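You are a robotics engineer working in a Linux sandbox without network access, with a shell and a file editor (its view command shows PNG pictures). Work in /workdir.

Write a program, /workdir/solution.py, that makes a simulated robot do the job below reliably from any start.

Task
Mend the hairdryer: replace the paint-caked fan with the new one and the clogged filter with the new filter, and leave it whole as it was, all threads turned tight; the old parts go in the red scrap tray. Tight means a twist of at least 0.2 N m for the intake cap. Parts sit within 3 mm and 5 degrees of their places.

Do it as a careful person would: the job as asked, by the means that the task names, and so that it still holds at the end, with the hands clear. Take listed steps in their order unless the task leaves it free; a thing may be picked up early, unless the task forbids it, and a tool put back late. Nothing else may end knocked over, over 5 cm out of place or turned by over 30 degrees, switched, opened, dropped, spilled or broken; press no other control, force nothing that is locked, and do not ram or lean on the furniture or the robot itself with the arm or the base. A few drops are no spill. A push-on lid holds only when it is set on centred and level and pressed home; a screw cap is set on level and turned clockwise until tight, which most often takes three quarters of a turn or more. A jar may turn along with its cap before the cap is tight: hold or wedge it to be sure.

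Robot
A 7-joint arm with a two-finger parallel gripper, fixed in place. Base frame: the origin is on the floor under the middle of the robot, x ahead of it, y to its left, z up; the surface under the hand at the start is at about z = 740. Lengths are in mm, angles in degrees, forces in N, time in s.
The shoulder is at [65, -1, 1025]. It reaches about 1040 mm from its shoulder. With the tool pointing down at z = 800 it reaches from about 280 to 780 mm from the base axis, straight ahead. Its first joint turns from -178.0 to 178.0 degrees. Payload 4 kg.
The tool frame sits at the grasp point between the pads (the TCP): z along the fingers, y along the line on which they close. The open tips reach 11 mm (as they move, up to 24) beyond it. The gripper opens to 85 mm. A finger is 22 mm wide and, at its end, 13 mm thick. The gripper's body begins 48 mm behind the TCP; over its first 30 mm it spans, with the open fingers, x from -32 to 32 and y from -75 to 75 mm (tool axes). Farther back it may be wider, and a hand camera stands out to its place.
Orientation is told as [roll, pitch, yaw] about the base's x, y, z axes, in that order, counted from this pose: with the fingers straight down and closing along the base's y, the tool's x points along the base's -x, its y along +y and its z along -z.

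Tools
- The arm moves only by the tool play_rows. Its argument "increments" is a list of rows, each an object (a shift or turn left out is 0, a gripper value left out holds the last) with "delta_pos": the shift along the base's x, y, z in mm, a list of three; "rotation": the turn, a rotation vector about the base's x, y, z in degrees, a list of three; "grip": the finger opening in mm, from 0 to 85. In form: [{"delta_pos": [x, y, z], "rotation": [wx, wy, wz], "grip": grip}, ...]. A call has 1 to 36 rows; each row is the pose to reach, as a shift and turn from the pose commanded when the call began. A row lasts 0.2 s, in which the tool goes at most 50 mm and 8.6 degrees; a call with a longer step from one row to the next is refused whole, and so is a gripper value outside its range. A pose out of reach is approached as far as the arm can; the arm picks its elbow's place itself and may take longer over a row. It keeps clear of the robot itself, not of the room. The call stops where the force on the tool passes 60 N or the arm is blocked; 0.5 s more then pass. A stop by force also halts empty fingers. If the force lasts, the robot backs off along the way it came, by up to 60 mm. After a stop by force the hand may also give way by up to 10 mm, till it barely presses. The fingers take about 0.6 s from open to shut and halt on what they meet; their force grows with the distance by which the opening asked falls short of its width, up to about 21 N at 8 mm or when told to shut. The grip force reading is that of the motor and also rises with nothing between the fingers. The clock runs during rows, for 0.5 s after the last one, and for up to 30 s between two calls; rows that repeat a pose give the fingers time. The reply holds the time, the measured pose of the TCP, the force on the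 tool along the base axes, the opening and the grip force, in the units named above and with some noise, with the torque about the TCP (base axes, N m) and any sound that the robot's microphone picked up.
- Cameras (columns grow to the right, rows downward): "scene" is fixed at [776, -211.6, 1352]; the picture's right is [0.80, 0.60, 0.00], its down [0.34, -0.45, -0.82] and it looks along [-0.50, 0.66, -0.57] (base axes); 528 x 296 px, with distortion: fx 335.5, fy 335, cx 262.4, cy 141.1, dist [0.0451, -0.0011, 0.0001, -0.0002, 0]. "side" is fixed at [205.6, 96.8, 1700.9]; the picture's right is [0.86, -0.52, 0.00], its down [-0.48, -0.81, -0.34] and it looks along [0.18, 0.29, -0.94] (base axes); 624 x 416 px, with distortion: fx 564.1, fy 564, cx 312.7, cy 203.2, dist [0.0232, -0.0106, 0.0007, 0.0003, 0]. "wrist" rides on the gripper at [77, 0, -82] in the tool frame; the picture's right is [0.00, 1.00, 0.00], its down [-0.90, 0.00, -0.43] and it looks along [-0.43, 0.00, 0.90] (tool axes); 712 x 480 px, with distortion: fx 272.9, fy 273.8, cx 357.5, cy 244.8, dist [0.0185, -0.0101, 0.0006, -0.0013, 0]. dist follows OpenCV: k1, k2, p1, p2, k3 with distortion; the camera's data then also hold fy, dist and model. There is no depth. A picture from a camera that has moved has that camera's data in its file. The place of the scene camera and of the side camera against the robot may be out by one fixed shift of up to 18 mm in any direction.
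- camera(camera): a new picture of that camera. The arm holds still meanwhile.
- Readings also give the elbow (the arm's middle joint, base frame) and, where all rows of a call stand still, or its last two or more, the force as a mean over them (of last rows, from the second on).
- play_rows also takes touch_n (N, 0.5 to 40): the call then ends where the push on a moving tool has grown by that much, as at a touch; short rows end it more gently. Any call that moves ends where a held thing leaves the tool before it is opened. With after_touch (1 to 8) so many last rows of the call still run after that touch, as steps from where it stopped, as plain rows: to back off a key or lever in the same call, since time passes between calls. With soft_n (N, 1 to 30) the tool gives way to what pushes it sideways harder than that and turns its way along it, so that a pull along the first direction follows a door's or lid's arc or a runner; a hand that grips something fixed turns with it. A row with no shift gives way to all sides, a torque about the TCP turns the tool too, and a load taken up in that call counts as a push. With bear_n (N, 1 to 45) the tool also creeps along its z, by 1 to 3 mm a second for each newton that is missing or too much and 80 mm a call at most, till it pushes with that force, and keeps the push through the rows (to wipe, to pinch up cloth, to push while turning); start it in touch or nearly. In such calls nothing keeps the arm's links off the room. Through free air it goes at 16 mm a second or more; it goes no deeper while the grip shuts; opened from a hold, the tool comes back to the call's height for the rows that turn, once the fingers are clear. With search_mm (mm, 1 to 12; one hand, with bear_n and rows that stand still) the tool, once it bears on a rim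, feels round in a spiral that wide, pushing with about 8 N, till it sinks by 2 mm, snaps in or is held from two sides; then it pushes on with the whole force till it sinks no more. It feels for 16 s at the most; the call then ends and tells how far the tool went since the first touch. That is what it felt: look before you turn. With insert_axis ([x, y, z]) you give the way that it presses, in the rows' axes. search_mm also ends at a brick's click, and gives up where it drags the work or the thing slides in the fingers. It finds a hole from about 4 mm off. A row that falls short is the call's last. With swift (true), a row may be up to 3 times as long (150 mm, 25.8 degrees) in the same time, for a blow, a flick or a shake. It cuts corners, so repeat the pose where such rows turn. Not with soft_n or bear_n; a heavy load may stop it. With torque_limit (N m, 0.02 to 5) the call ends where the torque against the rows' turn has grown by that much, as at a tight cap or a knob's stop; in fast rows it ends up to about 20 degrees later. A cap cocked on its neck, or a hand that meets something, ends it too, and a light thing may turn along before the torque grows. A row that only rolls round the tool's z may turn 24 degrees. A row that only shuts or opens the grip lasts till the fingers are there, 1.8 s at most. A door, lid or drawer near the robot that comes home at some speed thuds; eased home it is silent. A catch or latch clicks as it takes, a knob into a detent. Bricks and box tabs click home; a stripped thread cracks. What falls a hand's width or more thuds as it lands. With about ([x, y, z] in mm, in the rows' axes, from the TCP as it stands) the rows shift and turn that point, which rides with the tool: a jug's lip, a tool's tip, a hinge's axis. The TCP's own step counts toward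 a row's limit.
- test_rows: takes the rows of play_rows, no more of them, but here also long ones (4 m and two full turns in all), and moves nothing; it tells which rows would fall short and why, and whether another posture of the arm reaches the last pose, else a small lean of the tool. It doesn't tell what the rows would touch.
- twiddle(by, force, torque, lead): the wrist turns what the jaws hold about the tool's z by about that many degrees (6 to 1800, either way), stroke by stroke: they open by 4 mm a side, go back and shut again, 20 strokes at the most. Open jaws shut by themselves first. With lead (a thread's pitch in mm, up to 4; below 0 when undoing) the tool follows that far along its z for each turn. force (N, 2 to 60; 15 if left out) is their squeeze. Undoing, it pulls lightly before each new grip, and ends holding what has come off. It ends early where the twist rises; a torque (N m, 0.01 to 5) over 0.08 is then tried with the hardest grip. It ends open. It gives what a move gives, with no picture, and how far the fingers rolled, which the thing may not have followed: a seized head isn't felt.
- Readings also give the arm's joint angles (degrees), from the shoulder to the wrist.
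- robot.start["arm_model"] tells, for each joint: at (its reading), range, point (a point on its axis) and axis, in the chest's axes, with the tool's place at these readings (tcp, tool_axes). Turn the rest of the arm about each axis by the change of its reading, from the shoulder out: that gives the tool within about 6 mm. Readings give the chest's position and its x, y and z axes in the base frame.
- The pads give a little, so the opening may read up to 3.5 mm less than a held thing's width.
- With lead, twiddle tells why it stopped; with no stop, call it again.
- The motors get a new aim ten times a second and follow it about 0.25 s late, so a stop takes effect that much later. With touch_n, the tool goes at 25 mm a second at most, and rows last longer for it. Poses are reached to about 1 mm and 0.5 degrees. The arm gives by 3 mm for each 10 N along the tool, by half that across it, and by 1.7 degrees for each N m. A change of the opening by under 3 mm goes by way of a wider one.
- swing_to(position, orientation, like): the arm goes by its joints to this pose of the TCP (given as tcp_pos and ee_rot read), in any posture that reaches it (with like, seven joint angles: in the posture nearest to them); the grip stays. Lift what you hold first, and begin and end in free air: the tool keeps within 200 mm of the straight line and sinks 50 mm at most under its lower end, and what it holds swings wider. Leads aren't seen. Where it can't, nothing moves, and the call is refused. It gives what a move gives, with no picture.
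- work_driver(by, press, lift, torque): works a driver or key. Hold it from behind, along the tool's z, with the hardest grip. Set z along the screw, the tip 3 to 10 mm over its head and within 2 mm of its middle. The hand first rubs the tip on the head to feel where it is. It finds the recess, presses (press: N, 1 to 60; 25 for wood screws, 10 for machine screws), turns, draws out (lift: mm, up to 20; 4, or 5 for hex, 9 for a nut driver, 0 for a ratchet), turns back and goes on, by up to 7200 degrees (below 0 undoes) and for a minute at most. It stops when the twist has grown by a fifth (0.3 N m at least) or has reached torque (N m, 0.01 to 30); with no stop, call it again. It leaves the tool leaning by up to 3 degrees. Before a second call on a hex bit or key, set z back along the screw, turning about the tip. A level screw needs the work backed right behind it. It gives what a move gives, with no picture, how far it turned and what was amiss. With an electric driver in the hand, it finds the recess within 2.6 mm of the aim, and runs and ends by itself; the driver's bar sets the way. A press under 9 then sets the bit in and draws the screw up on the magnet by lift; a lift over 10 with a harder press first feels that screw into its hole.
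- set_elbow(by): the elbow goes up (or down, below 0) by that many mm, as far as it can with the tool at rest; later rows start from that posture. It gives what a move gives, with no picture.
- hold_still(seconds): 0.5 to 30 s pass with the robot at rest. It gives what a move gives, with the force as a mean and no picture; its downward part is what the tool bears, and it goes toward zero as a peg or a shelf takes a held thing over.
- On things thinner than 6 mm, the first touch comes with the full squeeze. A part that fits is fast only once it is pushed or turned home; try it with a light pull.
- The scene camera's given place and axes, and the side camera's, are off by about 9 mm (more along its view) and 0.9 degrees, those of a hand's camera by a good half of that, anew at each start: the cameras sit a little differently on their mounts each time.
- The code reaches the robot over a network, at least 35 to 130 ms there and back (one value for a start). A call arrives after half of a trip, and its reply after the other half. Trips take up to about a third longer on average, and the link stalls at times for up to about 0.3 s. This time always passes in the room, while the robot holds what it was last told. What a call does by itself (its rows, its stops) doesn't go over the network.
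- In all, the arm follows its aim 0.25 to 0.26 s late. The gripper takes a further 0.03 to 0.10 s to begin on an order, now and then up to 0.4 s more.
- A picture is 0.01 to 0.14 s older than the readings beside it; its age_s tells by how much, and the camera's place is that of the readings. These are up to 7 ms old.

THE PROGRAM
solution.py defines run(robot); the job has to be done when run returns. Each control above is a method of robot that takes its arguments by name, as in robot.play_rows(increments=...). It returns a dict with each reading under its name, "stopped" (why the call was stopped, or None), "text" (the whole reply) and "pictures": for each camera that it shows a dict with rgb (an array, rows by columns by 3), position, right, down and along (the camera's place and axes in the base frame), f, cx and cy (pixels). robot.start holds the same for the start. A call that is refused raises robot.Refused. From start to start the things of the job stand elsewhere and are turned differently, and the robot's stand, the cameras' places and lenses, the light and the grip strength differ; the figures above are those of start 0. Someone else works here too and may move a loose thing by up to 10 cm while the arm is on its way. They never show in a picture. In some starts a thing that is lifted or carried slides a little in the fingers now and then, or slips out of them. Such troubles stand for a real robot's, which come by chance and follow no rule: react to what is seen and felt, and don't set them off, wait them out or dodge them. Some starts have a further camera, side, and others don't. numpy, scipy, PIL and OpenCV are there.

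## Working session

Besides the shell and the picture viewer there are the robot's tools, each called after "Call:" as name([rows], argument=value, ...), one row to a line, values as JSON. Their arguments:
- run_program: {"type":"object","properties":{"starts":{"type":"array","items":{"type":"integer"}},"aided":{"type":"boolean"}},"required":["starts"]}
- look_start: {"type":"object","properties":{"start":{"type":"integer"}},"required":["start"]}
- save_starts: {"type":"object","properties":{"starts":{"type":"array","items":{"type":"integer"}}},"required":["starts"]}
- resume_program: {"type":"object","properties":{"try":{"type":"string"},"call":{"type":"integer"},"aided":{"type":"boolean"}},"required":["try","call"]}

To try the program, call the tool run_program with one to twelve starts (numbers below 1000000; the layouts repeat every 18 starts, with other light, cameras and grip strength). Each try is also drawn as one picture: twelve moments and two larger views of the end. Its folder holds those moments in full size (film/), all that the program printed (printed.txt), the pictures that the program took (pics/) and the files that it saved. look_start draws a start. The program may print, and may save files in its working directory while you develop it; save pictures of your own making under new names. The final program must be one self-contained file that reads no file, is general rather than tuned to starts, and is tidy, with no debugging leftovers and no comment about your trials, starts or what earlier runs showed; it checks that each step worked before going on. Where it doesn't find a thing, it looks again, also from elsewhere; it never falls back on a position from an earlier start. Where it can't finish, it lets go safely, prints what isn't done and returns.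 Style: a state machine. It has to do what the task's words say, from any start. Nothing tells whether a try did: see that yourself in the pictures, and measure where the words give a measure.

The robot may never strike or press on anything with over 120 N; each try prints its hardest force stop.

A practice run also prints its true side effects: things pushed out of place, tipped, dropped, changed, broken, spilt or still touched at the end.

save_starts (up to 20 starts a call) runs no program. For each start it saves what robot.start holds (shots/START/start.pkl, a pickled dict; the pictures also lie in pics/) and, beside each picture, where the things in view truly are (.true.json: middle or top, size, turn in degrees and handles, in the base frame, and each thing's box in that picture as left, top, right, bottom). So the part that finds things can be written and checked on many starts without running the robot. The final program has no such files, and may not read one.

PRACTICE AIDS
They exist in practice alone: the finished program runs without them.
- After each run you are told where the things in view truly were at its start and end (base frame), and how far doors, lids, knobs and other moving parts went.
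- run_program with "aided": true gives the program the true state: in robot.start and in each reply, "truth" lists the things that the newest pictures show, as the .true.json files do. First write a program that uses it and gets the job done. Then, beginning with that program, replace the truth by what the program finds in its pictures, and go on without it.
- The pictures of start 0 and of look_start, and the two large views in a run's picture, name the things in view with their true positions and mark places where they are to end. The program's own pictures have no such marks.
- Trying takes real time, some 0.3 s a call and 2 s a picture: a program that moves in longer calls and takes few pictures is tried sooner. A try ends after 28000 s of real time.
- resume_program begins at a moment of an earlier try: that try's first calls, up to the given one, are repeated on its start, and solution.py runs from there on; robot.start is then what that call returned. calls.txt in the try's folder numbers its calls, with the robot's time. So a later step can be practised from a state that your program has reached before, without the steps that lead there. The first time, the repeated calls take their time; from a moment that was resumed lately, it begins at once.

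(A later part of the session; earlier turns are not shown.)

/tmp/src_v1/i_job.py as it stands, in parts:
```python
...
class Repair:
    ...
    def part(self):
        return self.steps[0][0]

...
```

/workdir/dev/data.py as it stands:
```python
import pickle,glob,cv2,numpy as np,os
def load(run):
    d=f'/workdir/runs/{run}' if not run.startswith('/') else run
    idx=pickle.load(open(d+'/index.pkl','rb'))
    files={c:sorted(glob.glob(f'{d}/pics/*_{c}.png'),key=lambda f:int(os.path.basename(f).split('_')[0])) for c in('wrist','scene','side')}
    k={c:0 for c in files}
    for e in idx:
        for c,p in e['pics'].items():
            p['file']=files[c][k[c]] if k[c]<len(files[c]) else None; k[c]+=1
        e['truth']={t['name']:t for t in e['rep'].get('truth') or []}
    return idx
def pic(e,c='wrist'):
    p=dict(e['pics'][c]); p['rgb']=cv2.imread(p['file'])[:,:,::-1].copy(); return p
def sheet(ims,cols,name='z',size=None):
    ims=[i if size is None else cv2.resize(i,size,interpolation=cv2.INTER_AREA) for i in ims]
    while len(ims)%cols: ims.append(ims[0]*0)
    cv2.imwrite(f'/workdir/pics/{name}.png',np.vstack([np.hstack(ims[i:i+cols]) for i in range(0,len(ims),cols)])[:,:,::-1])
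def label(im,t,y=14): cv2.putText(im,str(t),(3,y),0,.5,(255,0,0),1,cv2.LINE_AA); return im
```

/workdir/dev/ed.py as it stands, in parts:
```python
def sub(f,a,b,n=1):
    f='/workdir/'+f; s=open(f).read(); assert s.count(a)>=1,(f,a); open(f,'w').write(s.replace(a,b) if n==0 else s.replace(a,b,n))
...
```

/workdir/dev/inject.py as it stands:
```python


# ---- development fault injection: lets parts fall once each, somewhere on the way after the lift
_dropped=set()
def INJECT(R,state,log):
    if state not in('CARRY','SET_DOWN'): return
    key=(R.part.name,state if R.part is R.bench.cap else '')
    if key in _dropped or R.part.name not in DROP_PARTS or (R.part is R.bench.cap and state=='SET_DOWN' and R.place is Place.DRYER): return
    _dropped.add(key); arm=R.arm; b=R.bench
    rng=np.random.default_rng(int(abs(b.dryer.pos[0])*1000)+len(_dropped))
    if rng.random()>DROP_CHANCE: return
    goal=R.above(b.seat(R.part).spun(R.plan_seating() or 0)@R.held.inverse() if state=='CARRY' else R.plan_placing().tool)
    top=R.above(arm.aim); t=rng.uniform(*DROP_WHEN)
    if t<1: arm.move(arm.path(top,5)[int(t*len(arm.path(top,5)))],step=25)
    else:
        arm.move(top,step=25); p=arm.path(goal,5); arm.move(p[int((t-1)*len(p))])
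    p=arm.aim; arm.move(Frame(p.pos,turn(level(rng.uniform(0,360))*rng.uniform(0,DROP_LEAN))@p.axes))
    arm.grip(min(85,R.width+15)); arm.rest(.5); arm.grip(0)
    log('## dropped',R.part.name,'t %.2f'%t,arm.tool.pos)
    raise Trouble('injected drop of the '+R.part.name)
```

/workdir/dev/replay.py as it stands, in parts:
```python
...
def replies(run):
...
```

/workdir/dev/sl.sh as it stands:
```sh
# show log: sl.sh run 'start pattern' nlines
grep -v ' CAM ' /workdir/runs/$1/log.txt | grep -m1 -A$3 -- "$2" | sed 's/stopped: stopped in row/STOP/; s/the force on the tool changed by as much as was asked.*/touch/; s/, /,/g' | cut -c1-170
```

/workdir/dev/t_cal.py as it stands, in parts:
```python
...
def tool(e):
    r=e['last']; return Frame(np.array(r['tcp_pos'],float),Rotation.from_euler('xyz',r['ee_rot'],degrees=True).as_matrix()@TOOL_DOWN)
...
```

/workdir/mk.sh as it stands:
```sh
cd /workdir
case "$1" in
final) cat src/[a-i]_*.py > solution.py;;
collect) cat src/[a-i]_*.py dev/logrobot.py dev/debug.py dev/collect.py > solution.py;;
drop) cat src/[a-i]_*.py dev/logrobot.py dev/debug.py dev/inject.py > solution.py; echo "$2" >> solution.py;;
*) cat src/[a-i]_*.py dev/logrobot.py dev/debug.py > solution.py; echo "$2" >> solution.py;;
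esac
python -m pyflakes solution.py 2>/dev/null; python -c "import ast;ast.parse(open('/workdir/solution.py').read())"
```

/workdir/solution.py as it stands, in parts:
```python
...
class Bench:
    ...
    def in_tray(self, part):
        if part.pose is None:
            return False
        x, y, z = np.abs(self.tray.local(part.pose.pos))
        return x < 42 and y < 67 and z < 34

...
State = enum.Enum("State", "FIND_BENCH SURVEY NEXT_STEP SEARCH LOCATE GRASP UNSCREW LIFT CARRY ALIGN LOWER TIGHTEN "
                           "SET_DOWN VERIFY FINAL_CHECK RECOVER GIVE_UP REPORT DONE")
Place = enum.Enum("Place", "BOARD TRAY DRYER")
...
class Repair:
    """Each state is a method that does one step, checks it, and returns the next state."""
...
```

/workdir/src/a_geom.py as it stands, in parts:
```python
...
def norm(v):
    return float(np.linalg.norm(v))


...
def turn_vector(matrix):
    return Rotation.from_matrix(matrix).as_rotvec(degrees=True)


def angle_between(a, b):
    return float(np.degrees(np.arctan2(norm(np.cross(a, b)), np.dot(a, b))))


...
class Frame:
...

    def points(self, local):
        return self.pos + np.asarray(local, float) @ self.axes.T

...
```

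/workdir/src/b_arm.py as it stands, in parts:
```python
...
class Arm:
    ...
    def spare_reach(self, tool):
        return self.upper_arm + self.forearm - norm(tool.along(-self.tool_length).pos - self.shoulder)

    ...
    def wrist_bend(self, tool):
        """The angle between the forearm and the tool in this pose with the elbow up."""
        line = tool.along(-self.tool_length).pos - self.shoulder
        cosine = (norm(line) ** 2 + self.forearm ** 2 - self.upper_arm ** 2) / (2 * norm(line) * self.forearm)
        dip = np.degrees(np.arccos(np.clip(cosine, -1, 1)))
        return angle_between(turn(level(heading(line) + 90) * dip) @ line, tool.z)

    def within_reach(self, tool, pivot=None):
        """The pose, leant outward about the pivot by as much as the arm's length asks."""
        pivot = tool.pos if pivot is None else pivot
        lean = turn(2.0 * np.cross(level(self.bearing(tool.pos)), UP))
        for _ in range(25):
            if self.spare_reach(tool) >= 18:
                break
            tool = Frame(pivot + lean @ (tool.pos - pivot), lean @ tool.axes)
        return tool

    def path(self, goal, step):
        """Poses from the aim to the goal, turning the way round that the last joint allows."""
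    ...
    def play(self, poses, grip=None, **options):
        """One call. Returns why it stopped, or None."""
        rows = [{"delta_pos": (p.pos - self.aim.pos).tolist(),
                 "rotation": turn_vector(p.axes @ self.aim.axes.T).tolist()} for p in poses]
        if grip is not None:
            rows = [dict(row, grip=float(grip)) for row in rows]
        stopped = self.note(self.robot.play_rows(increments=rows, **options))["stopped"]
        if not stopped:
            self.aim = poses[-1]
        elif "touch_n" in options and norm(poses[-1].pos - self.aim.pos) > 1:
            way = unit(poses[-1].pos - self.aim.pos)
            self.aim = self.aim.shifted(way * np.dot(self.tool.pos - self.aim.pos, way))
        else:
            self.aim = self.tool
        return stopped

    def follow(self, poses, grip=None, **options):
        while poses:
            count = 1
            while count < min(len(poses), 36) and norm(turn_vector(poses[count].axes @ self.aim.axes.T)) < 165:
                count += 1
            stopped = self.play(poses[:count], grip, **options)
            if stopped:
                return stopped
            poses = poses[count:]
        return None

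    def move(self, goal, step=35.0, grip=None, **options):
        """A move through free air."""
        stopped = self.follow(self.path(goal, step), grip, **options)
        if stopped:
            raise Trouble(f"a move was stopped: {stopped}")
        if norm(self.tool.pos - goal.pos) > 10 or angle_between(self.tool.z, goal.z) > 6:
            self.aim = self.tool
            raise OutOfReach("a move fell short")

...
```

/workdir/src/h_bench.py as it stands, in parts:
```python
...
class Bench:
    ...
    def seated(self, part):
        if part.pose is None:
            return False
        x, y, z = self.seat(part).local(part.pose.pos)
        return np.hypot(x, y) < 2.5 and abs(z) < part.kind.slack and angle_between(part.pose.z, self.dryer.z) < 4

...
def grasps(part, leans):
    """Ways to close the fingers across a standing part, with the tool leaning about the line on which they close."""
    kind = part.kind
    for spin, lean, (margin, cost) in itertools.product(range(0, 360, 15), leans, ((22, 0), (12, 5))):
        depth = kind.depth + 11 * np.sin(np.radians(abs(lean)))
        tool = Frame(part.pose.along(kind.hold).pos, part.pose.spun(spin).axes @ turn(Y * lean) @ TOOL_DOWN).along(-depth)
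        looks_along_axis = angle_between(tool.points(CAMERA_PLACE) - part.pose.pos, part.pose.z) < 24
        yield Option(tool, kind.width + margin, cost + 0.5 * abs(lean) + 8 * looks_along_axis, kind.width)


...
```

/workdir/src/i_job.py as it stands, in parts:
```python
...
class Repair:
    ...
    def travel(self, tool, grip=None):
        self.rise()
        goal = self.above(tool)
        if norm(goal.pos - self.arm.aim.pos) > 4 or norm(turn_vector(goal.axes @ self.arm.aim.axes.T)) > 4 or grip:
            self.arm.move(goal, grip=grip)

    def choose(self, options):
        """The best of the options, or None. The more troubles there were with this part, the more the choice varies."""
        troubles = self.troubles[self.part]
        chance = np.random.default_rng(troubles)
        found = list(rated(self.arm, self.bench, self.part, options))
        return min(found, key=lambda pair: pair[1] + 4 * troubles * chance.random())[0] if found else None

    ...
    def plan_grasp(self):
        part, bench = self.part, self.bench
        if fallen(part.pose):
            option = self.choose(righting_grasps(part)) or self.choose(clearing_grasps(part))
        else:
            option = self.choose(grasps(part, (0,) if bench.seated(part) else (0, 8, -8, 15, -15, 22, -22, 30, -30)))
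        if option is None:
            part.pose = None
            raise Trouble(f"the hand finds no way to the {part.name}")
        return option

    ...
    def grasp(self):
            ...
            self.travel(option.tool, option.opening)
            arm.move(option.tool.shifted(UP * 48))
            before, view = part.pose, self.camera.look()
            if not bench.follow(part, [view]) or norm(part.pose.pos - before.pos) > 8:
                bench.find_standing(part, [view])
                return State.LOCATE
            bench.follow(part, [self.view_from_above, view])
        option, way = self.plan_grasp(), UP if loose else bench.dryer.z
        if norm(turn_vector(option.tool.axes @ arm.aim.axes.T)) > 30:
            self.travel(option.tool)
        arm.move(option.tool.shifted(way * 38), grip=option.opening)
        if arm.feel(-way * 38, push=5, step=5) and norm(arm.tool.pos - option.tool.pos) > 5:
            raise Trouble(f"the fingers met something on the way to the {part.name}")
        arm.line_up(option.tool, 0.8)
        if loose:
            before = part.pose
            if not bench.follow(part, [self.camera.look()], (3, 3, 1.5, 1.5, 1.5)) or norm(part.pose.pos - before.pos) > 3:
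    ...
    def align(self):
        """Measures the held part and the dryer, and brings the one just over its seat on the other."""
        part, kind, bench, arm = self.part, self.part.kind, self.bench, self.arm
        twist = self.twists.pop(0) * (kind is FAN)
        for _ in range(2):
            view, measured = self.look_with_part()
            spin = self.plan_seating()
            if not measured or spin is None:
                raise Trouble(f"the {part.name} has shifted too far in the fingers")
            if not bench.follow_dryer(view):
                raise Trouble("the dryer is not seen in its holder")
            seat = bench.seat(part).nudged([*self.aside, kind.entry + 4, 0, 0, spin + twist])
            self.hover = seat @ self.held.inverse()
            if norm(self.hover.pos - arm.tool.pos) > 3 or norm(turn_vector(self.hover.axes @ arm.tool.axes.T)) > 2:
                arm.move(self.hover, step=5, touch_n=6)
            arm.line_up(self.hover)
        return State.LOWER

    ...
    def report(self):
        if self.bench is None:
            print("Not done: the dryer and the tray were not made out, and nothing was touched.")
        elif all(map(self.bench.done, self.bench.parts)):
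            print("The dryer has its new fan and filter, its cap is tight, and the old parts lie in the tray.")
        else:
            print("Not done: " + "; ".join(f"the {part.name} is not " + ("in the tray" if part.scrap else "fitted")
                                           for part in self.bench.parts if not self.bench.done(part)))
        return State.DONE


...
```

View /workdir/runs/031_start322/film.png

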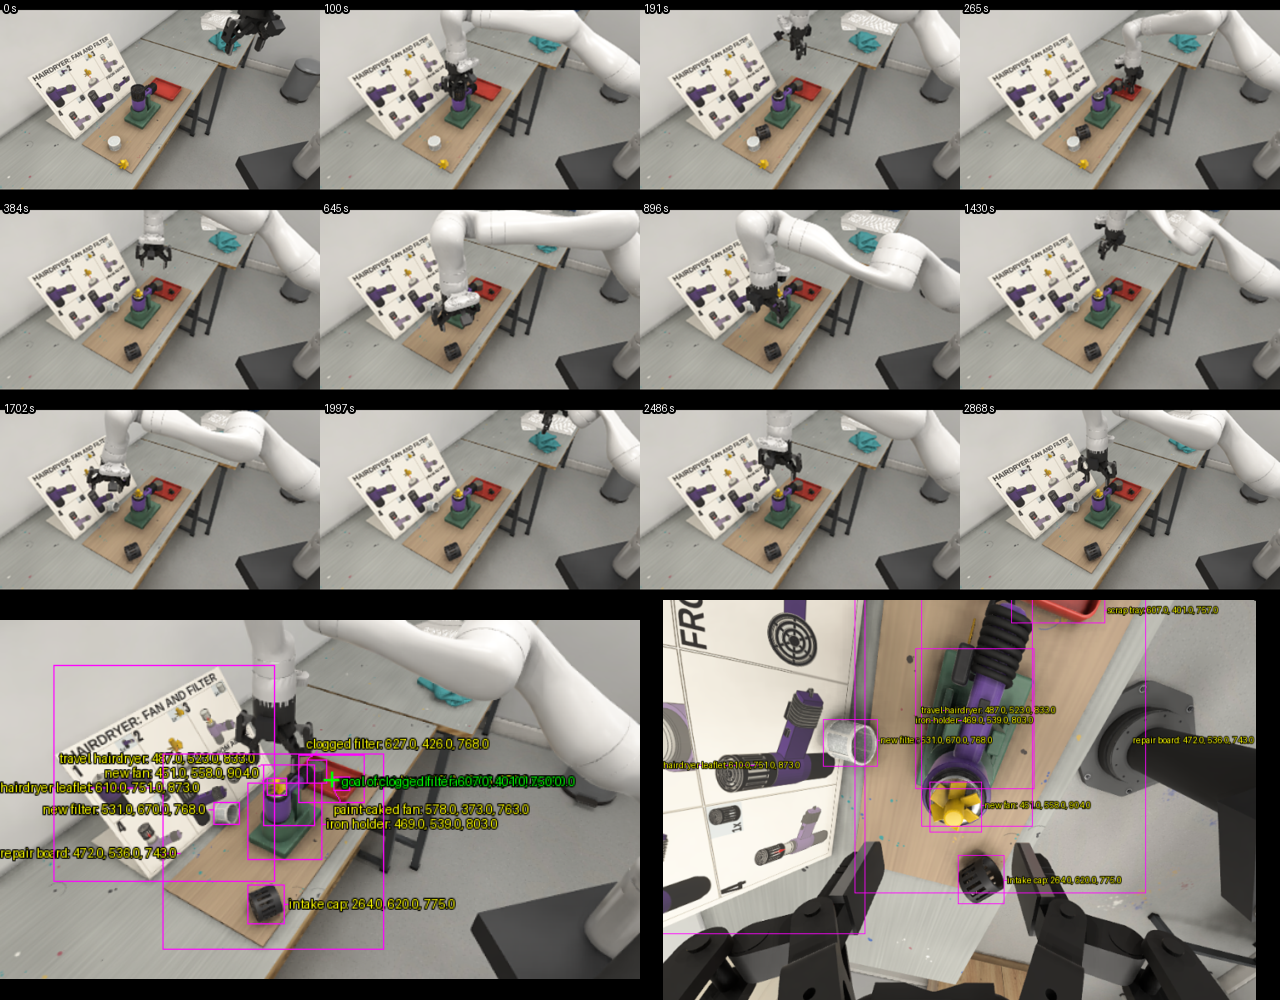

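```bash
cd /workdir; grep -n "" runs/031_start320/log.txt | grep -v " CAM " | awk -F: '$1>505' | grep -v "fit fit_on\|fit follow_dryer" | sed 's/stopped: stopped in row/STOP/; s/the force on the tool changed by as much as was asked.*/touch/; s/, /,/g' | cut -c1-260 | sed -n '1,62p'; python - <<'EOF'
import sys; sys.path.insert(0,'/workdir/dev')
from replay import replies
n=0
for name,a,r in replies('031_start320'):
    if isinstance(r,dict) and 'out of reach' in r.get('text',''):
        print(r['clock'],r['joint angles'],r['stopped'],[l for l in r['text'].split('\n') if 'reach' in l])
EOF
```

```text
506:== LOCATE intake cap call 265 cpu 175
507:266 play [10] t=590.3 p=[341.0,413.7,980.7] r=[1.1,37.2,90.9] F=[0.2,0.0,0.1] w=80.6 j4=39.2 j7=-141.5 out of reach,approached as far as the arm can: row 10 (row 10: joint 6 at its end (1 is at the shoulder); short by 9.0 mm and 3.0 degrees)
509:    fit follow intake cap v1 0.92 76 [334.4 412.6 774.9] tilt 90.6/89 ch [-0.2  0.4  0.   0.  -0.1 -0. ] TRUE [334.0,412.0,775.0] 90
510:== GRASP intake cap call 267 cpu 175
511:268 play [1] t=591.4 p=[342.4,413.5,980.7] r=[1.2,37.1,90.9] F=[-0.4,-0.3,-0.2] w=80.6 j4=39.1 j7=-141.3 
512:269 play [5] t=593.1 p=[341.1,413.7,829.5] r=[1.2,37.2,90.9] F=[0.0,0.3,0.0] w=80.6 j4=50.9 j7=-145.7 
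514:    fit follow intake cap v1 0.92 149 [334.4 412.4 775.2] tilt 90.5/89 ch [ 0.3 -0.  -0.2 -0.   0.1  0. ] TRUE [334.0,412.0,775.0] 90
515:    fit follow intake cap v2 0.92 225 [334.4 412.4 775.1] tilt 90.5/89 ch [-0.   0.   0.  -0.  -0.1  0. ] TRUE [334.0,412.0,775.0] 90
516:271 play [1] t=594.4 p=[341.2,413.4,818.8] r=[1.2,37.2,90.9] F=[-0.1,0.4,-0.4] w=80.6 j4=51.3 j7=-145.9 
517:272 play {'n': 8,'touch_n': 5} t=596.6 p=[342.2,412.9,781.2] r=[1.3,37.2,91.0] F=[-0.2,-0.2,-0.5] w=80.6 j4=51.9 j7=-146.6 
519:    fit follow intake cap v1 0.83 167 [334.1 412.5 775.7] tilt 90.8/89 ch [ 0.6 -0.3  0.1  0.2 -0.3 -0. ] TRUE [334.0,412.0,775.0] 90
520:274 play [1] t=598.6 p=[342.4,412.9,781.5] r=[1.2,37.1,90.9] F=[0.0,-0.08,0.03] w=57.1 j4=52.0 j7=-146.5 
521:== LIFT intake cap call 274 cpu 176
522:275 play [3] t=599.9 p=[343.0,412.4,812.5] r=[1.2,37.4,91.0] F=[-0.5,0.6,0.9] w=57.1 j4=51.3 j7=-145.8 
523:== CARRY intake cap call 275 cpu 176
524:== SET_DOWN intake cap call 275 cpu 176
525:276 play [8] t=602.5 p=[342.6,414.3,986.0] r=[1.0,36.8,90.9] F=[0.3,0.3,-0.2] w=57.1 j4=38.5 j7=-142.5 out of reach,approached as far as the arm can: row 8 (row 8: joint 6 at its end (1 is at the shoulder); short by 23.0 mm and 1.0 degrees)
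526:!!  OutOfReach('a move fell short')
527:== RECOVER intake cap call 276 cpu 176
528:277 hold {'seconds': 1.0} t=604.1 p=[342.5,414.2,986.1] r=[1.0,36.8,91.0] F=[-0.12,0.2,-0.07] w=57.1 j4=38.6 j7=-142.4 
529:278 play [1] t=604.9 p=[342.8,414.7,991.1] r=[0.3,36.4,91.1] F=[-0.2,0.0,-0.4] w=57.1 j4=39.0 j7=-142.2 out of reach,approached as far as the arm can: row 1 (row 1: joint 6 at its end (1 is at the shoulder); short by 18.0 mm and 1.0 degrees)
530:!!  OutOfReach('a move fell short')
531:== RECOVER intake cap call 278 cpu 176
532:279 hold {'seconds': 1.0} t=606.6 p=[342.8,414.7,991.3] r=[0.3,36.3,91.0] F=[-0.23,0.08,-0.02] w=57.1 j4=39.0 j7=-142.2 
533:280 play [1] t=607.4 p=[342.6,414.6,995.4] r=[0.3,36.3,91.0] F=[-0.4,-0.2,0.2] w=57.1 j4=38.5 j7=-141.2 out of reach,approached as far as the arm can: row 1 (row 1: joint 6 at its end (1 is at the shoulder); short by 15.0 mm and 0.0 degrees)
534:!!  OutOfReach('a move fell short')
535:== RECOVER intake cap call 280 cpu 176
536:281 hold {'seconds': 1.0} t=609.1 p=[342.7,414.5,995.2] r=[0.3,36.3,91.0] F=[0.07,-0.18,-0.26] w=57.1 j4=38.5 j7=-141.2 
537:282 play [1] t=609.9 p=[342.5,414.4,998.8] r=[0.2,35.8,91.0] F=[-0.2,0.2,0.8] w=57.1 j4=38.7 j7=-141.2 out of reach,approached as far as the arm can: row 1 (row 1: joint 6 at its end (1 is at the shoulder); short by 10.0 mm and 0.0 degrees)
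538:!!  OutOfReach('a move fell short')
539:== RECOVER intake cap call 282 cpu 176
540:283 hold {'seconds': 1.0} t=611.5 p=[342.6,414.4,998.6] r=[0.2,35.9,91.0] F=[-0.02,0.2,-0.17] w=57.1 j4=38.7 j7=-141.2 
541:284 play [1] t=612.4 p=[342.5,414.3,1003.5] r=[-0.4,35.4,90.6] F=[-0.1,0.4,-0.1] w=57.1 j4=39.2 j7=-141.4 out of reach,approached as far as the arm can: row 1 (row 1: joint 6 at its end (1 is at the shoulder); short by 6.0 mm and 0.0 degrees)
542:== SET_DOWN intake cap call 284 cpu 176
543:285 play [14] t=616.2 p=[290.5,387.9,1011.4] r=[-0.3,-48.7,99.7] F=[-1.0,1.1,-0.5] w=57.1 j4=122.8 j7=-60.8 
545:    fit look_with_part intake cap v1 0.86 146 [ 289.   395.  1008.4] tilt 4.9/96 ch [ 0.7  0.1  1.8  0.9 -0.1 -0. ] TRUE [290.0,394.0,1008.0] 5
546:287 play [1] t=617.7 p=[301.9,397.5,1011.2] r=[-0.1,-48.6,99.6] F=[-0.1,-0.9,-0.4] w=57.1 j4=120.2 j7=-62.1 
547:288 play [8] t=619.9 p=[303.0,396.7,814.6] r=[-0.2,-48.5,99.7] F=[-0.2,0.1,-0.3] w=57.1 j4=129.7 j7=-9.3 
548:289 play {'n': 7,'touch_n': 3} t=622.0 p=[302.6,397.8,780.3] r=[-0.1,-48.5,99.8] F=[-0.5,-0.8,-0.1] w=57.1 j4=129.2 j7=-2.5 
549:290 play {'n': 13,'touch_n': 2.5} t=623.5 p=[302.2,397.6,775.9] r=[-0.2,-48.5,99.8] F=[-0.5,-0.8,0.4] w=57.1 j4=129.1 j7=-1.6 stopped in row 4: touch
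550:291 play [1] t=624.5 p=[302.1,397.6,775.8] r=[-0.2,-48.5,99.8] F=[0.11,0.08,-0.06] w=68.1 j4=129.1 j7=-1.6 
551:292 play [4] t=625.9 p=[301.9,397.0,822.1] r=[-0.2,-48.5,99.8] F=[-0.5,0.6,-0.1] w=68.1 j4=129.8 j7=-10.9 
552:== VERIFY intake cap call 292 cpu 177
554:== NEXT_STEP intake cap call 293 cpu 177
555:== SEARCH intake cap call 293 cpu 177
556:294 play [7] t=628.1 p=[301.8,398.0,987.6] r=[-0.2,-48.4,99.8] F=[0.0,-0.4,0.5] w=68.1 j4=122.2 j7=-56.7 
557:295 play [25] t=633.8 p=[311.9,438.8,1023.8] r=[-5.1,12.9,-100.1] F=[0.2,0.1,0.5] w=85.3 j4=85.5 j7=26.4 
558:296 play [11] t=636.6 p=[316.6,457.3,1039.7] r=[-0.5,-0.5,-29.2] F=[-0.3,-0.5,-0.9] w=85.3 j4=65.4 j7=80.5 
561:    fit find_on_dryer intake cap v1 0.29 293 [449.8 347.2 906.4] tilt 8.5/148 ch [ -1.1  -0.5  -0.    2.4 -10.4   0. ] TRUE [301.0,403.0,770.0] 0
562:    fit stance intake cap v1 0.87 252 [301.1 404.7 770.8] tilt 0.5/-93 ch [-4.6  0.4  0.2  0.5 -0.   0. ] TRUE [301.0,403.0,770.0] 0
563:    fit stance intake cap v1 0.30 35 [584.1 531.8 772.7] tilt 11.3/101 ch [  3.5  -7.5   2.1 -11.1  -2.1   0. ] TRUE [301.0,403.0,770.0] 0
564:    fit stance intake cap v1 0.37 91 [149.2 312.7 776. ] tilt 102.2/-127 ch [ -0.7  -3.    2.7 -17.   12.4  -0. ] TRUE [301.0,403.0,770.0] 0
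565:    fit stance intake cap v1 0.30 104 [ 53.3 249.  776.9] tilt 121.1/89 ch [ -1.5  -1.   -2.6 -15.5  31.6   0. ] TRUE [301.0,403.0,770.0] 0
566:    fit stance intake cap v1 0.37 87 [145.5 274.7 772.1] tilt 85.2/3 ch [ 3.2  5.4  2.3 -3.5 -4.8 -0. ] TRUE [301.0,403.0,770.0] 0
567:    fit stance intake cap v1 0.37 58 [  9.6 245.  777.5] tilt 112.8/87 ch [ -2.2  -3.5  -6.1 -14.6  23.1   0. ] TRUE [301.0,403.0,770.0] 0
568:298 play [21] t=651.7 p=[349.9,339.9,990.8] r=[-0.6,-0.6,165.8] F=[-0.3,0.0,-0.2] w=85.3 j4=90.7 j7=-58.3 
569:299 play [6] t=653.5 p=[359.0,305.9,977.2] r=[-0.3,-0.6,118.5] F=[-0.7,0.9,0.3] w=85.3 j4=96.4 j7=-97.8 
570:300 play [1] t=654.4 p=[359.2,306.1,977.4] r=[-0.3,-0.5,118.8] F=[0.09,0.08,-0.2] w=85.3 j4=96.3 j7=-97.6 
572:302 play [16] t=658.6 p=[363.1,497.1,976.4] r=[-0.3,-0.4,-121.2] F=[-0.8,-1.0,-1.3] w=85.3 j4=59.5 j7=-1.5 
573:303 play [1] t=659.4 p=[362.9,497.2,976.9] r=[-0.3,-0.2,-121.4] F=[0.18,0.09,0.04] w=85.3 j4=59.7 j7=-1.6 
575:305 play [15] t=663.2 p=[196.7,405.3,978.7] r=[-0.4,-0.7,-1.1] F=[0.2,-0.7,0.0] w=85.3 j4=93.9 j7=91.4 
576:306 play [1] t=664.0 p=[196.6,405.5,978.4] r=[-0.5,-0.6,-1.3] F=[0.05,0.21,0.16] w=85.3 j4=93.8 j7=91.3 
573.1 [71.1, 57.2, 21.3, 39.1, 3.4, 117.3, -131.8] None ['out of reach, approached as far as the arm can: row 11 (row 11: joint 6 at its end (1 is at the shoulder); short by 3.0 mm and 6.0 degrees)']
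590.3 [71.8, 57.3, 24.5, 39.2, 0.9, 117.2, -141.5] None ['out of reach, approached as far as the arm can: row 10 (row 10: joint 6 at its end (1 is at the shoulder); short by 9.0 mm and 3.0 degrees)']
602.5 [70.6, 56.7, 21.1, 38.5, 3.2, 117.6, -142.5] None ['out of reach, approached as far as the arm can: row 8 (row 8: joint 6 at its end (1 is at the shoulder); short by 23.0 mm and 1.0 degrees)']
604.9 [71.0, 56.0, 21.3, 39.0, 3.6, 117.2, -142.2] None ['out of reach, approached as far as the arm can: row 1 (row 1: joint 6 at its end (1 is at the shoulder); short by 18.0 mm and 1.0 degrees)']
607.4 [71.6, 56.0, 23.5, 38.5, 2.2, 117.8, -141.2] None ['out of reach, approached as far as the arm can: row 1 (row 1: joint 6 at its end (1 is at the shoulder); short by 15.0 mm and 0.0 degrees)']
609.9 [71.6, 55.4, 23.5, 38.7, 2.2, 117.6, -141.2] None ['out of reach, approached as far as the arm can: row 1 (row 1: joint 6 at its end (1 is at the shoulder); short by 10.0 mm and 0.0 degrees)']
612.4 [71.9, 54.7, 23.7, 39.2, 2.4, 117.3, -141.4] None ['out of reach, approached as far as the arm can: row 1 (row 1: joint 6 at its end (1 is at the shoulder); short by 6.0 mm and 0.0 degrees)']
```

```bash
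cd /workdir; grep -n "" runs/031_start322/log.txt | grep -v " CAM \| play " | sed -n '/## dropped new filter/,$p' | grep -v "fit fit_on\|fit follow_dryer\|find_on_dryer" | sed 's/, /,/g' | awk '/^[0-9]+:(==|!!)/ || /\[ *5[1-5][0-9]\.[0-9]* +6[5-9][0-9]/' | cut -c1-170 | sed -n '1,70p'
```

```text
279:!!  Trouble('injected drop of the new filter')
280:== RECOVER new filter call 152 cpu 66
283:== NEXT_STEP new filter call 154 cpu 66
284:== SEARCH new filter call 154 cpu 66
312:    fit stance new filter v1 0.44 61 [543.3 693.  771.4] tilt 90.2/-38 ch [-0.7  2.1 -0.7  1.6  0.2  0. ] TRUE [531.0,670.0,768.0] 105
316:    fit stance new filter v1 0.37 73 [539.  652.9 770.9] tilt 93.4/-76 ch [-0.2 -0.4 -2.2  4.2  3.4  0. ] TRUE [531.0,670.0,768.0] 105
361:    fit stance new filter v1 0.47 53 [545.1 690.7 770.9] tilt 97.2/122 ch [ -0.2  -0.7   2.2 -14.1   7.2  -0. ] TRUE [531.0,670.0,768.0] 105
395:    fit stance new filter v1 0.47 64 [537.9 689.4 767.3] tilt 88.5/33 ch [ 3.4 -4.9 -0.   2.9 -1.5  0. ] TRUE [531.0,670.0,768.0] 105
412:    fit stance new filter v3 0.35 397 [534.7 680.2 772.4] tilt 95.3/145 ch [-1.7  2.7 -1.6 -1.1  5.3  0. ] TRUE [531.0,670.0,768.0] 105
447:== NEXT_STEP new filter call 245 cpu 248
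448:== LOCATE new filter call 245 cpu 248
454:!!  Trouble('the new filter is not where it was')
455:== RECOVER new filter call 247 cpu 248
458:== NEXT_STEP new filter call 249 cpu 248
459:== SEARCH new filter call 249 cpu 248
485:    fit stance new filter v1 0.43 61 [544.1 692.6 771.6] tilt 92.0/-41 ch [-0.9  2.1  0.2  5.3  2.   0. ] TRUE [531.0,670.0,768.0] 105
490:    fit stance new filter v1 0.34 73 [535.9 650.4 769.8] tilt 91.0/-71 ch [ 0.9 -4.3 -0.8 -1.2  1.  -0. ] TRUE [531.0,670.0,768.0] 105
521:    fit stance new filter v3 0.30 377 [535.8 686.8 768.7] tilt 100.3/-100 ch [ 2.  -3.7  3.  -8.3 10.3 -0. ] TRUE [531.0,670.0,768.0] 105
538:    fit stance new filter v1 0.45 85 [543.5 687.8 770.5] tilt 90.7/138 ch [ 0.2  0.1 -1.   5.8  0.7 -0. ] TRUE [531.0,670.0,768.0] 105
614:    fit stance new filter v1 0.44 53 [545.1 687.5 768.3] tilt 89.0/70 ch [ 2.3  2.1 -1.7  1.7 -1.   0. ] TRUE [531.0,670.0,768.0] 105
689:    fit stance new filter v3 0.32 470 [533.6 680.8 770.3] tilt 91.2/145 ch [ 0.3 -0.4 -0.8 -0.9  1.2 -0. ] TRUE [531.0,670.0,768.0] 105
694:!!  Trouble('the new filter was not found')
695:== RECOVER new filter call 379 cpu 490
699:== NEXT_STEP new filter call 382 cpu 490
700:== SEARCH new filter call 382 cpu 490
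788:    fit stance new filter v1 0.33 71 [539.1 650.2 769.8] tilt 84.6/38 ch [ 0.9  0.  -1.4 -2.  -5.4 -0. ] TRUE [531.0,670.0,768.0] 105
840:    fit stance new filter v1 0.35 88 [537.4 655.4 771.6] tilt 89.5/-40 ch [-0.9  1.4 -1.4  4.3 -0.5 -0. ] TRUE [531.0,670.0,768.0] 105
863:    fit stance new filter v1 0.46 55 [547.  681.6 765.6] tilt 97.1/-99 ch [ 5.1 -2.5  2.8 -9.2  7.1  0. ] TRUE [531.0,670.0,768.0] 105
904:!!  Trouble('the new filter was not found')
905:== RECOVER new filter call 489 cpu 688
910:== NEXT_STEP new filter call 493 cpu 688
911:== SEARCH new filter call 493 cpu 688
954:    fit stance new filter v1 0.43 93 [540.8 687.7 762.5] tilt 168.1/108 ch [  1.9  -3.3   2.9 -11.3   3.6  -0. ] TRUE [531.0,670.0,768.0] 105
975:    fit stance new filter v3 0.31 300 [537.  688.5 774.9] tilt 135.2/-165 ch [  1.2   0.    1.9 -10.2   6.1  -0. ] TRUE [531.0,670.0,768.0] 105
1003:    fit stance new filter v1 0.45 80 [544.3 685.7 765.2] tilt 170.0/-61 ch [ 0.9 -0.3  0.1  8.8 -4.8  0. ] TRUE [531.0,670.0,768.0] 105
1029:    fit stance new filter v1 0.43 103 [540.9 689.2 771.3] tilt 92.0/-42 ch [-0.6  1.   0.2  5.7  2.  -0. ] TRUE [531.0,670.0,768.0] 105
1109:    fit stance new filter v1 0.46 54 [548.  689.5 771. ] tilt 89.5/38 ch [-0.3  0.6  0.8 -1.6 -0.5  0. ] TRUE [531.0,670.0,768.0] 105
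1121:    fit stance new filter v1 0.34 57 [535.4 650.1 768.3] tilt 89.9/-79 ch [ 2.4 -1.7 -2.2  6.7 -0.1 -0. ] TRUE [531.0,670.0,768.0] 105
1187:!!  Trouble('the new filter was not found')
1188:== RECOVER new filter call 650 cpu 934
1194:== NEXT_STEP new filter call 655 cpu 934
1195:== SEARCH new filter call 655 cpu 934
1208:    fit stance new filter v1 0.42 68 [544.  691.5 772.2] tilt 88.7/70 ch [-1.5 -1.1  0.9  1.7 -1.3  0. ] TRUE [531.0,670.0,768.0] 105
1213:    fit stance new filter v1 0.32 78 [537.8 653.4 771.3] tilt 96.8/153 ch [-0.6 -2.6  4.8 -9.1  6.8 -0. ] TRUE [531.0,670.0,768.0] 105
1215:    fit stance new filter v1 0.49 76 [520.6 655.9 769.3] tilt 109.3/-104 ch [ 1.3 -1.2  3.2 -3.6 19.3  0. ] TRUE [531.0,670.0,768.0] 105
1246:    fit stance new filter v3 0.34 201 [549.5 691.5 773.1] tilt 128.8/-147 ch [ 3.2  2.7  2.3  2.4 -1.2  0. ] TRUE [531.0,670.0,768.0] 105
1247:    fit stance new filter v3 0.26 279 [543.1 651.7 769.4] tilt 91.4/43 ch [ 1.3 -1.1  2.7 -7.1  1.4 -0. ] TRUE [531.0,670.0,768.0] 105
1248:    fit stance new filter v3 0.36 169 [552.5 693.4 778.3] tilt 133.1/-143 ch [ 1.3  0.2 -3.5 -0.9  3.2  0. ] TRUE [531.0,670.0,768.0] 105
1249:    fit find_near new filter v3 0.39 147 [559.1 698.8 778.9] tilt 125.3/-134 ch [ 5.4 -0.4 -6.7 -6.8 -7.5 -0. ] TRUE [531.0,670.0,768.0] 105
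1387:    fit stance new filter v1 0.47 57 [549.6 688.8 769.7] tilt 90.6/7 ch [ 1.   0.3 -0.7 -7.3  0.6  0. ] TRUE [531.0,670.0,768.0] 105
1400:!!  Trouble('the new filter was not found')
1401:== RECOVER new filter call 763 cpu 1094
1404:== NEXT_STEP new filter call 765 cpu 1094
1405:== SEARCH new filter call 765 cpu 1094
1410:    fit stance new filter v1 0.45 62 [544.4 685.8 762.3] tilt 173.1/151 ch [ 3.3 -0.2  3.1 -3.3  6.  -0. ] TRUE [531.0,670.0,768.0] 105
1484:    fit stance new filter v1 0.38 98 [539.9 690.5 771. ] tilt 95.0/-42 ch [-0.3  2.9  0.6  5.6  5.   0. ] TRUE [531.0,670.0,768.0] 105
1549:    fit stance new filter v1 0.50 66 [545.1 691.8 771.7] tilt 92.4/-35 ch [-1.   2.1  1.5 -0.9  2.4  0. ] TRUE [531.0,670.0,768.0] 105
1556:    fit stance new filter v1 0.38 92 [539.3 658.3 772.1] tilt 89.3/69 ch [-1.4 -0.8  2.7  3.4 -0.7 -0. ] TRUE [531.0,670.0,768.0] 105
1569:    fit stance new filter v3 0.31 408 [529.7 678.7 771.1] tilt 137.6/-29 ch [ 3.9 -2.1  4.5 -4.6  7.8 -0. ] TRUE [531.0,670.0,768.0] 105
1667:!!  Trouble('the new filter was not found')
1668:== RECOVER new filter call 922 cpu 1282
1674:== NEXT_STEP new filter call 927 cpu 1282
1675:== SEARCH new filter call 927 cpu 1282
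1680:== NEXT_STEP new filter call 929 cpu 1282
1681:== LOCATE new filter call 929 cpu 1282
1687:!!  Trouble('the new filter is not where it was')
1688:== GIVE_UP new filter call 931 cpu 1282
1690:== REPORT new filter call 932 cpu 1282
```

```bash
cd /workdir; cat > /tmp/e.py <<'EOF'
import sys; sys.path.insert(0,'/workdir/dev')
from ed import *
sub('src/b_arm.py','''        """The pose, leant outward about the pivot by as much as the arm's length asks."""''','''        """The pose, leant outward about the pivot by as much as the arm's length and its wrist ask."""''')
sub('src/b_arm.py','''            if self.spare_reach(tool) >= 18:''','''            if self.spare_reach(tool) >= 18 and self.wrist_bend(tool) <= self.WRIST_BEND:''')
sub('src/b_arm.py','''        if not stopped:
            self.aim = poses[-1]
''','''        if "out of reach" in self.reply["text"]:
            self.aim = self.tool
        elif not stopped:
            self.aim = poses[-1]
''')
sub('src/b_arm.py','''        if norm(self.tool.pos - goal.pos) > 10 or angle_between(self.tool.z, goal.z) > 6:''','''        if norm(self.tool.pos - goal.pos) > 10 or self.tool.angle_to(goal) > 6:''')
sub('src/b_arm.py','''norm(turn_vector(poses[count].axes @ self.aim.axes.T)) < 165''','''self.aim.angle_to(poses[count]) < 165''')
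sub('src/a_geom.py','''    def points(self, local):''','''    def angle_to(self, other):
        return norm(turn_vector(other.axes @ self.axes.T))

    def points(self, local):''')
sub('src/i_job.py','norm(turn_vector(goal.axes @ self.arm.aim.axes.T)) > 4','self.arm.aim.angle_to(goal) > 4')
sub('src/i_job.py','norm(turn_vector(option.tool.axes @ arm.aim.axes.T)) > 30','arm.aim.angle_to(option.tool) > 30')
sub('src/i_job.py','norm(turn_vector(self.hover.axes @ arm.tool.axes.T)) > 2','arm.tool.angle_to(self.hover) > 2')
sub('src/i_job.py','''        else:
            option = self.choose(grasps(part, (0,) if bench.seated(part) else (0, 8, -8, 15, -15, 22, -22, 30, -30)))
''','''        elif bench.seated(part):
            option = self.choose(grasps(part, [0]))
        else:
            option = self.choose(grasps(part, [0, 8, 15, 22, 30])) or self.choose(grasps(part, [38, 46, 54]))
''')
sub('src/h_bench.py','''    for spin, lean, (margin, cost) in itertools.product(range(0, 360, 15), leans, ((22, 0), (12, 5))):
''','''    leans = sorted({side * lean for lean in leans for side in (1, -1)})
    for spin, lean, (margin, cost) in itertools.product(range(0, 360, 15), leans, ((22, 0), (12, 5))):
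''')
sub('src/i_job.py','''f"the {part.name} is not " + ("in the tray" if part.scrap else "fitted")''','''f"the {part.name} was not seen " + ("in the tray" if part.scrap else "fitted")''')
EOF
python /tmp/e.py; grep -n "turn_vector" src/*.py; sh mk.sh drop 'DROP_PARTS=(); DROP_CHANCE=0.6; DROP_WHEN=(0.5,1.8); DROP_LEAN=8'; sed -n '/## dropped clogged/,$p' runs/031_start322/log.txt | grep "^==" | head -8; cat runs/031_start322/calls.txt | sed -n 50,70p
```

```text
src/a_geom.py:47:def turn_vector(matrix):
src/a_geom.py:92:        return norm(turn_vector(other.axes @ self.axes.T))
src/b_arm.py:75:                 "rotation": turn_vector(p.axes @ self.aim.axes.T).tolist()} for p in poses]
src/b_arm.py:121:            miss, twist = goal.pos - self.tool.pos, turn_vector(goal.axes @ self.tool.axes.T)
== RECOVER clogged filter call 55 cpu 49
== NEXT_STEP clogged filter call 57 cpu 49
== SEARCH clogged filter call 57 cpu 49
== NEXT_STEP clogged filter call 70 cpu 60
== LOCATE paint-caked fan call 70 cpu 60
== GRASP paint-caked fan call 73 cpu 61
== LIFT paint-caked fan call 76 cpu 61
== SET_DOWN paint-caked fan call 77 cpu 61
50 181.7 s play_rows
51 184.1 s play_rows
52 184.9 s play_rows
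53 185.9 s play_rows
54 186.9 s hold_still
55 188.1 s play_rows
56 189.7 s hold_still
57 190.8 s play_rows
58 195.0 s play_rows
59 195.1 s camera
60 199.8 s play_rows
61 201.1 s play_rows
62 201.1 s camera
63 202.7 s play_rows
64 206.7 s play_rows
65 208.0 s play_rows
66 208.1 s camera
67 209.4 s play_rows
68 213.4 s play_rows
69 215.3 s play_rows
70 215.4 s camera
```

```bash
cd /workdir; cat > /tmp/extra.py <<'EOF'
DROP_PARTS=("clogged filter",); DROP_CHANCE=1; DROP_WHEN=(1.9,1.99); DROP_LEAN=1
_ns=Repair.next_step; _n=[0]
def _next(R):
    b=R.bench; p=b.old_filter
    if _dropped and p.pose is not None and any(k[0]==p.name for k in _dropped):
        _n[0]+=1; print('filter at',p.pose.pos,b.in_tray(p))
        if _n[0]==1: R.part,R.place=p,Place.TRAY; return State.LOCATE
        return State.DONE
    return _ns(R)
Repair.next_step=_next
EOF
sh mk.sh drop "$(cat /tmp/extra.py)"; tail -12 solution.py
```

```text
    log('## dropped',R.part.name,'t %.2f'%t,arm.tool.pos)
    raise Trouble('injected drop of the '+R.part.name)
DROP_PARTS=("clogged filter",); DROP_CHANCE=1; DROP_WHEN=(1.9,1.99); DROP_LEAN=1
_ns=Repair.next_step; _n=[0]
def _next(R):
    b=R.bench; p=b.old_filter
    if _dropped and p.pose is not None and any(k[0]==p.name for k in _dropped):
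        _n[0]+=1; print('filter at',p.pose.pos,b.in_tray(p))
        if _n[0]==1: R.part,R.place=p,Place.TRAY; return State.LOCATE
        return State.DONE
    return _ns(R)
Repair.next_step=_next
```

Call:
run_program(starts=[323,324], aided=true)

```text
start 323: the program ran to its end; ended at 211 s after 85 calls; force stops 0; side effects: td old filter was dropped, not set down; picture: runs/032_start323/film.png
truly, at the start (base frame, mm): new fan middle [294.0, 741.0, 759.0], turned -169.0 degrees; new filter middle [284.0, 621.0, 764.0], turned -108.0 degrees; intake cap middle [344.0, 523.0, 901.0], turned -45.0 degrees; clogged filter middle [344.0, 523.0, 903.0], turned -45.0 degrees; red scrap tray top [501.0, 366.0, 750.0], turned -45.0 degrees; travel hairdryer middle [380.0, 487.0, 833.0], turned -45.0 degrees; scrap tray middle [501.0, 366.0, 757.0], turned -45.0 degrees; iron holder middle [363.0, 504.0, 803.0], turned -45.0 degrees
truly, at the end (base frame, mm): new fan middle [294.0, 741.0, 759.0], turned -169.0 degrees; new filter middle [284.0, 621.0, 764.0], turned -108.0 degrees; intake cap middle [185.0, 594.0, 770.0], turned -98.0 degrees; paint-caked fan middle [344.0, 522.0, 904.0], turned -44.0 degrees; clogged filter middle [482.0, 345.0, 768.0], turned -141.0 degrees; red scrap tray top [501.0, 366.0, 750.0], turned -45.0 degrees; scrap tray middle [501.0, 366.0, 757.0], turned -45.0 degrees; travel hairdryer middle [380.0, 487.0, 833.0], turned -44.0 degrees; iron holder middle [363.0, 504.0, 803.0], turned -45.0 degrees; repair board middle [366.0, 501.0, 743.0], turned -45.0 degrees; hairdryer leaflet middle [523.0, 769.0, 873.0], turned -54.0 degrees
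Trouble in SET_DOWN: injected drop of the clogged filter
filter at [468.2 359.3 769.7] True
filter at [481.1 345.9 768.6] True
calls 85 pics 20 t 210.9 cpu 32

start 324: the program ran to its end; ended at 209 s after 79 calls; force stops 0; side effects: td old filter was dropped, not set down; picture: runs/032_start324/film.png
truly, at the start (base frame, mm): new fan middle [325.0, 561.0, 759.0], turned -1.0 degrees; new filter middle [195.0, 518.0, 762.0], turned -135.0 degrees; intake cap middle [379.0, 346.0, 901.0], turned -45.0 degrees; clogged filter middle [379.0, 346.0, 903.0], turned -45.0 degrees; red scrap tray top [536.0, 189.0, 750.0], turned -45.0 degrees; travel hairdryer middle [415.0, 310.0, 833.0], turned -45.0 degrees; iron holder middle [398.0, 327.0, 803.0], turned -45.0 degrees; repair board middle [402.0, 324.0, 743.0], turned -45.0 degrees
truly, at the end (base frame, mm): new fan middle [325.0, 561.0, 759.0], turned -1.0 degrees; new filter middle [195.0, 518.0, 762.0], turned -135.0 degrees; intake cap middle [229.0, 405.0, 770.0], turned -110.0 degrees; clogged filter middle [558.0, 210.0, 768.0], turned -55.0 degrees; red scrap tray top [536.0, 189.0, 750.0], turned -45.0 degrees; scrap tray middle [536.0, 189.0, 757.0], turned -45.0 degrees; travel hairdryer middle [415.0, 310.0, 833.0], turned -44.0 degrees; iron holder middle [398.0, 327.0, 803.0], turned -45.0 degrees; repair board middle [402.0, 324.0, 743.0], turned -45.0 degrees; hairdryer leaflet middle [566.0, 572.0, 873.0], turned -38.0 degrees
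Trouble in SET_DOWN: injected drop of the clogged filter
filter at [560.1 216.1 768. ] True
filter at [557.2 209.3 768.4] True
calls 79 pics 20 t 208.8 cpu 37
```

```bash
cd /workdir; sh mk.sh; cp -r src dev/src_v3
```

```text
(no output)
```

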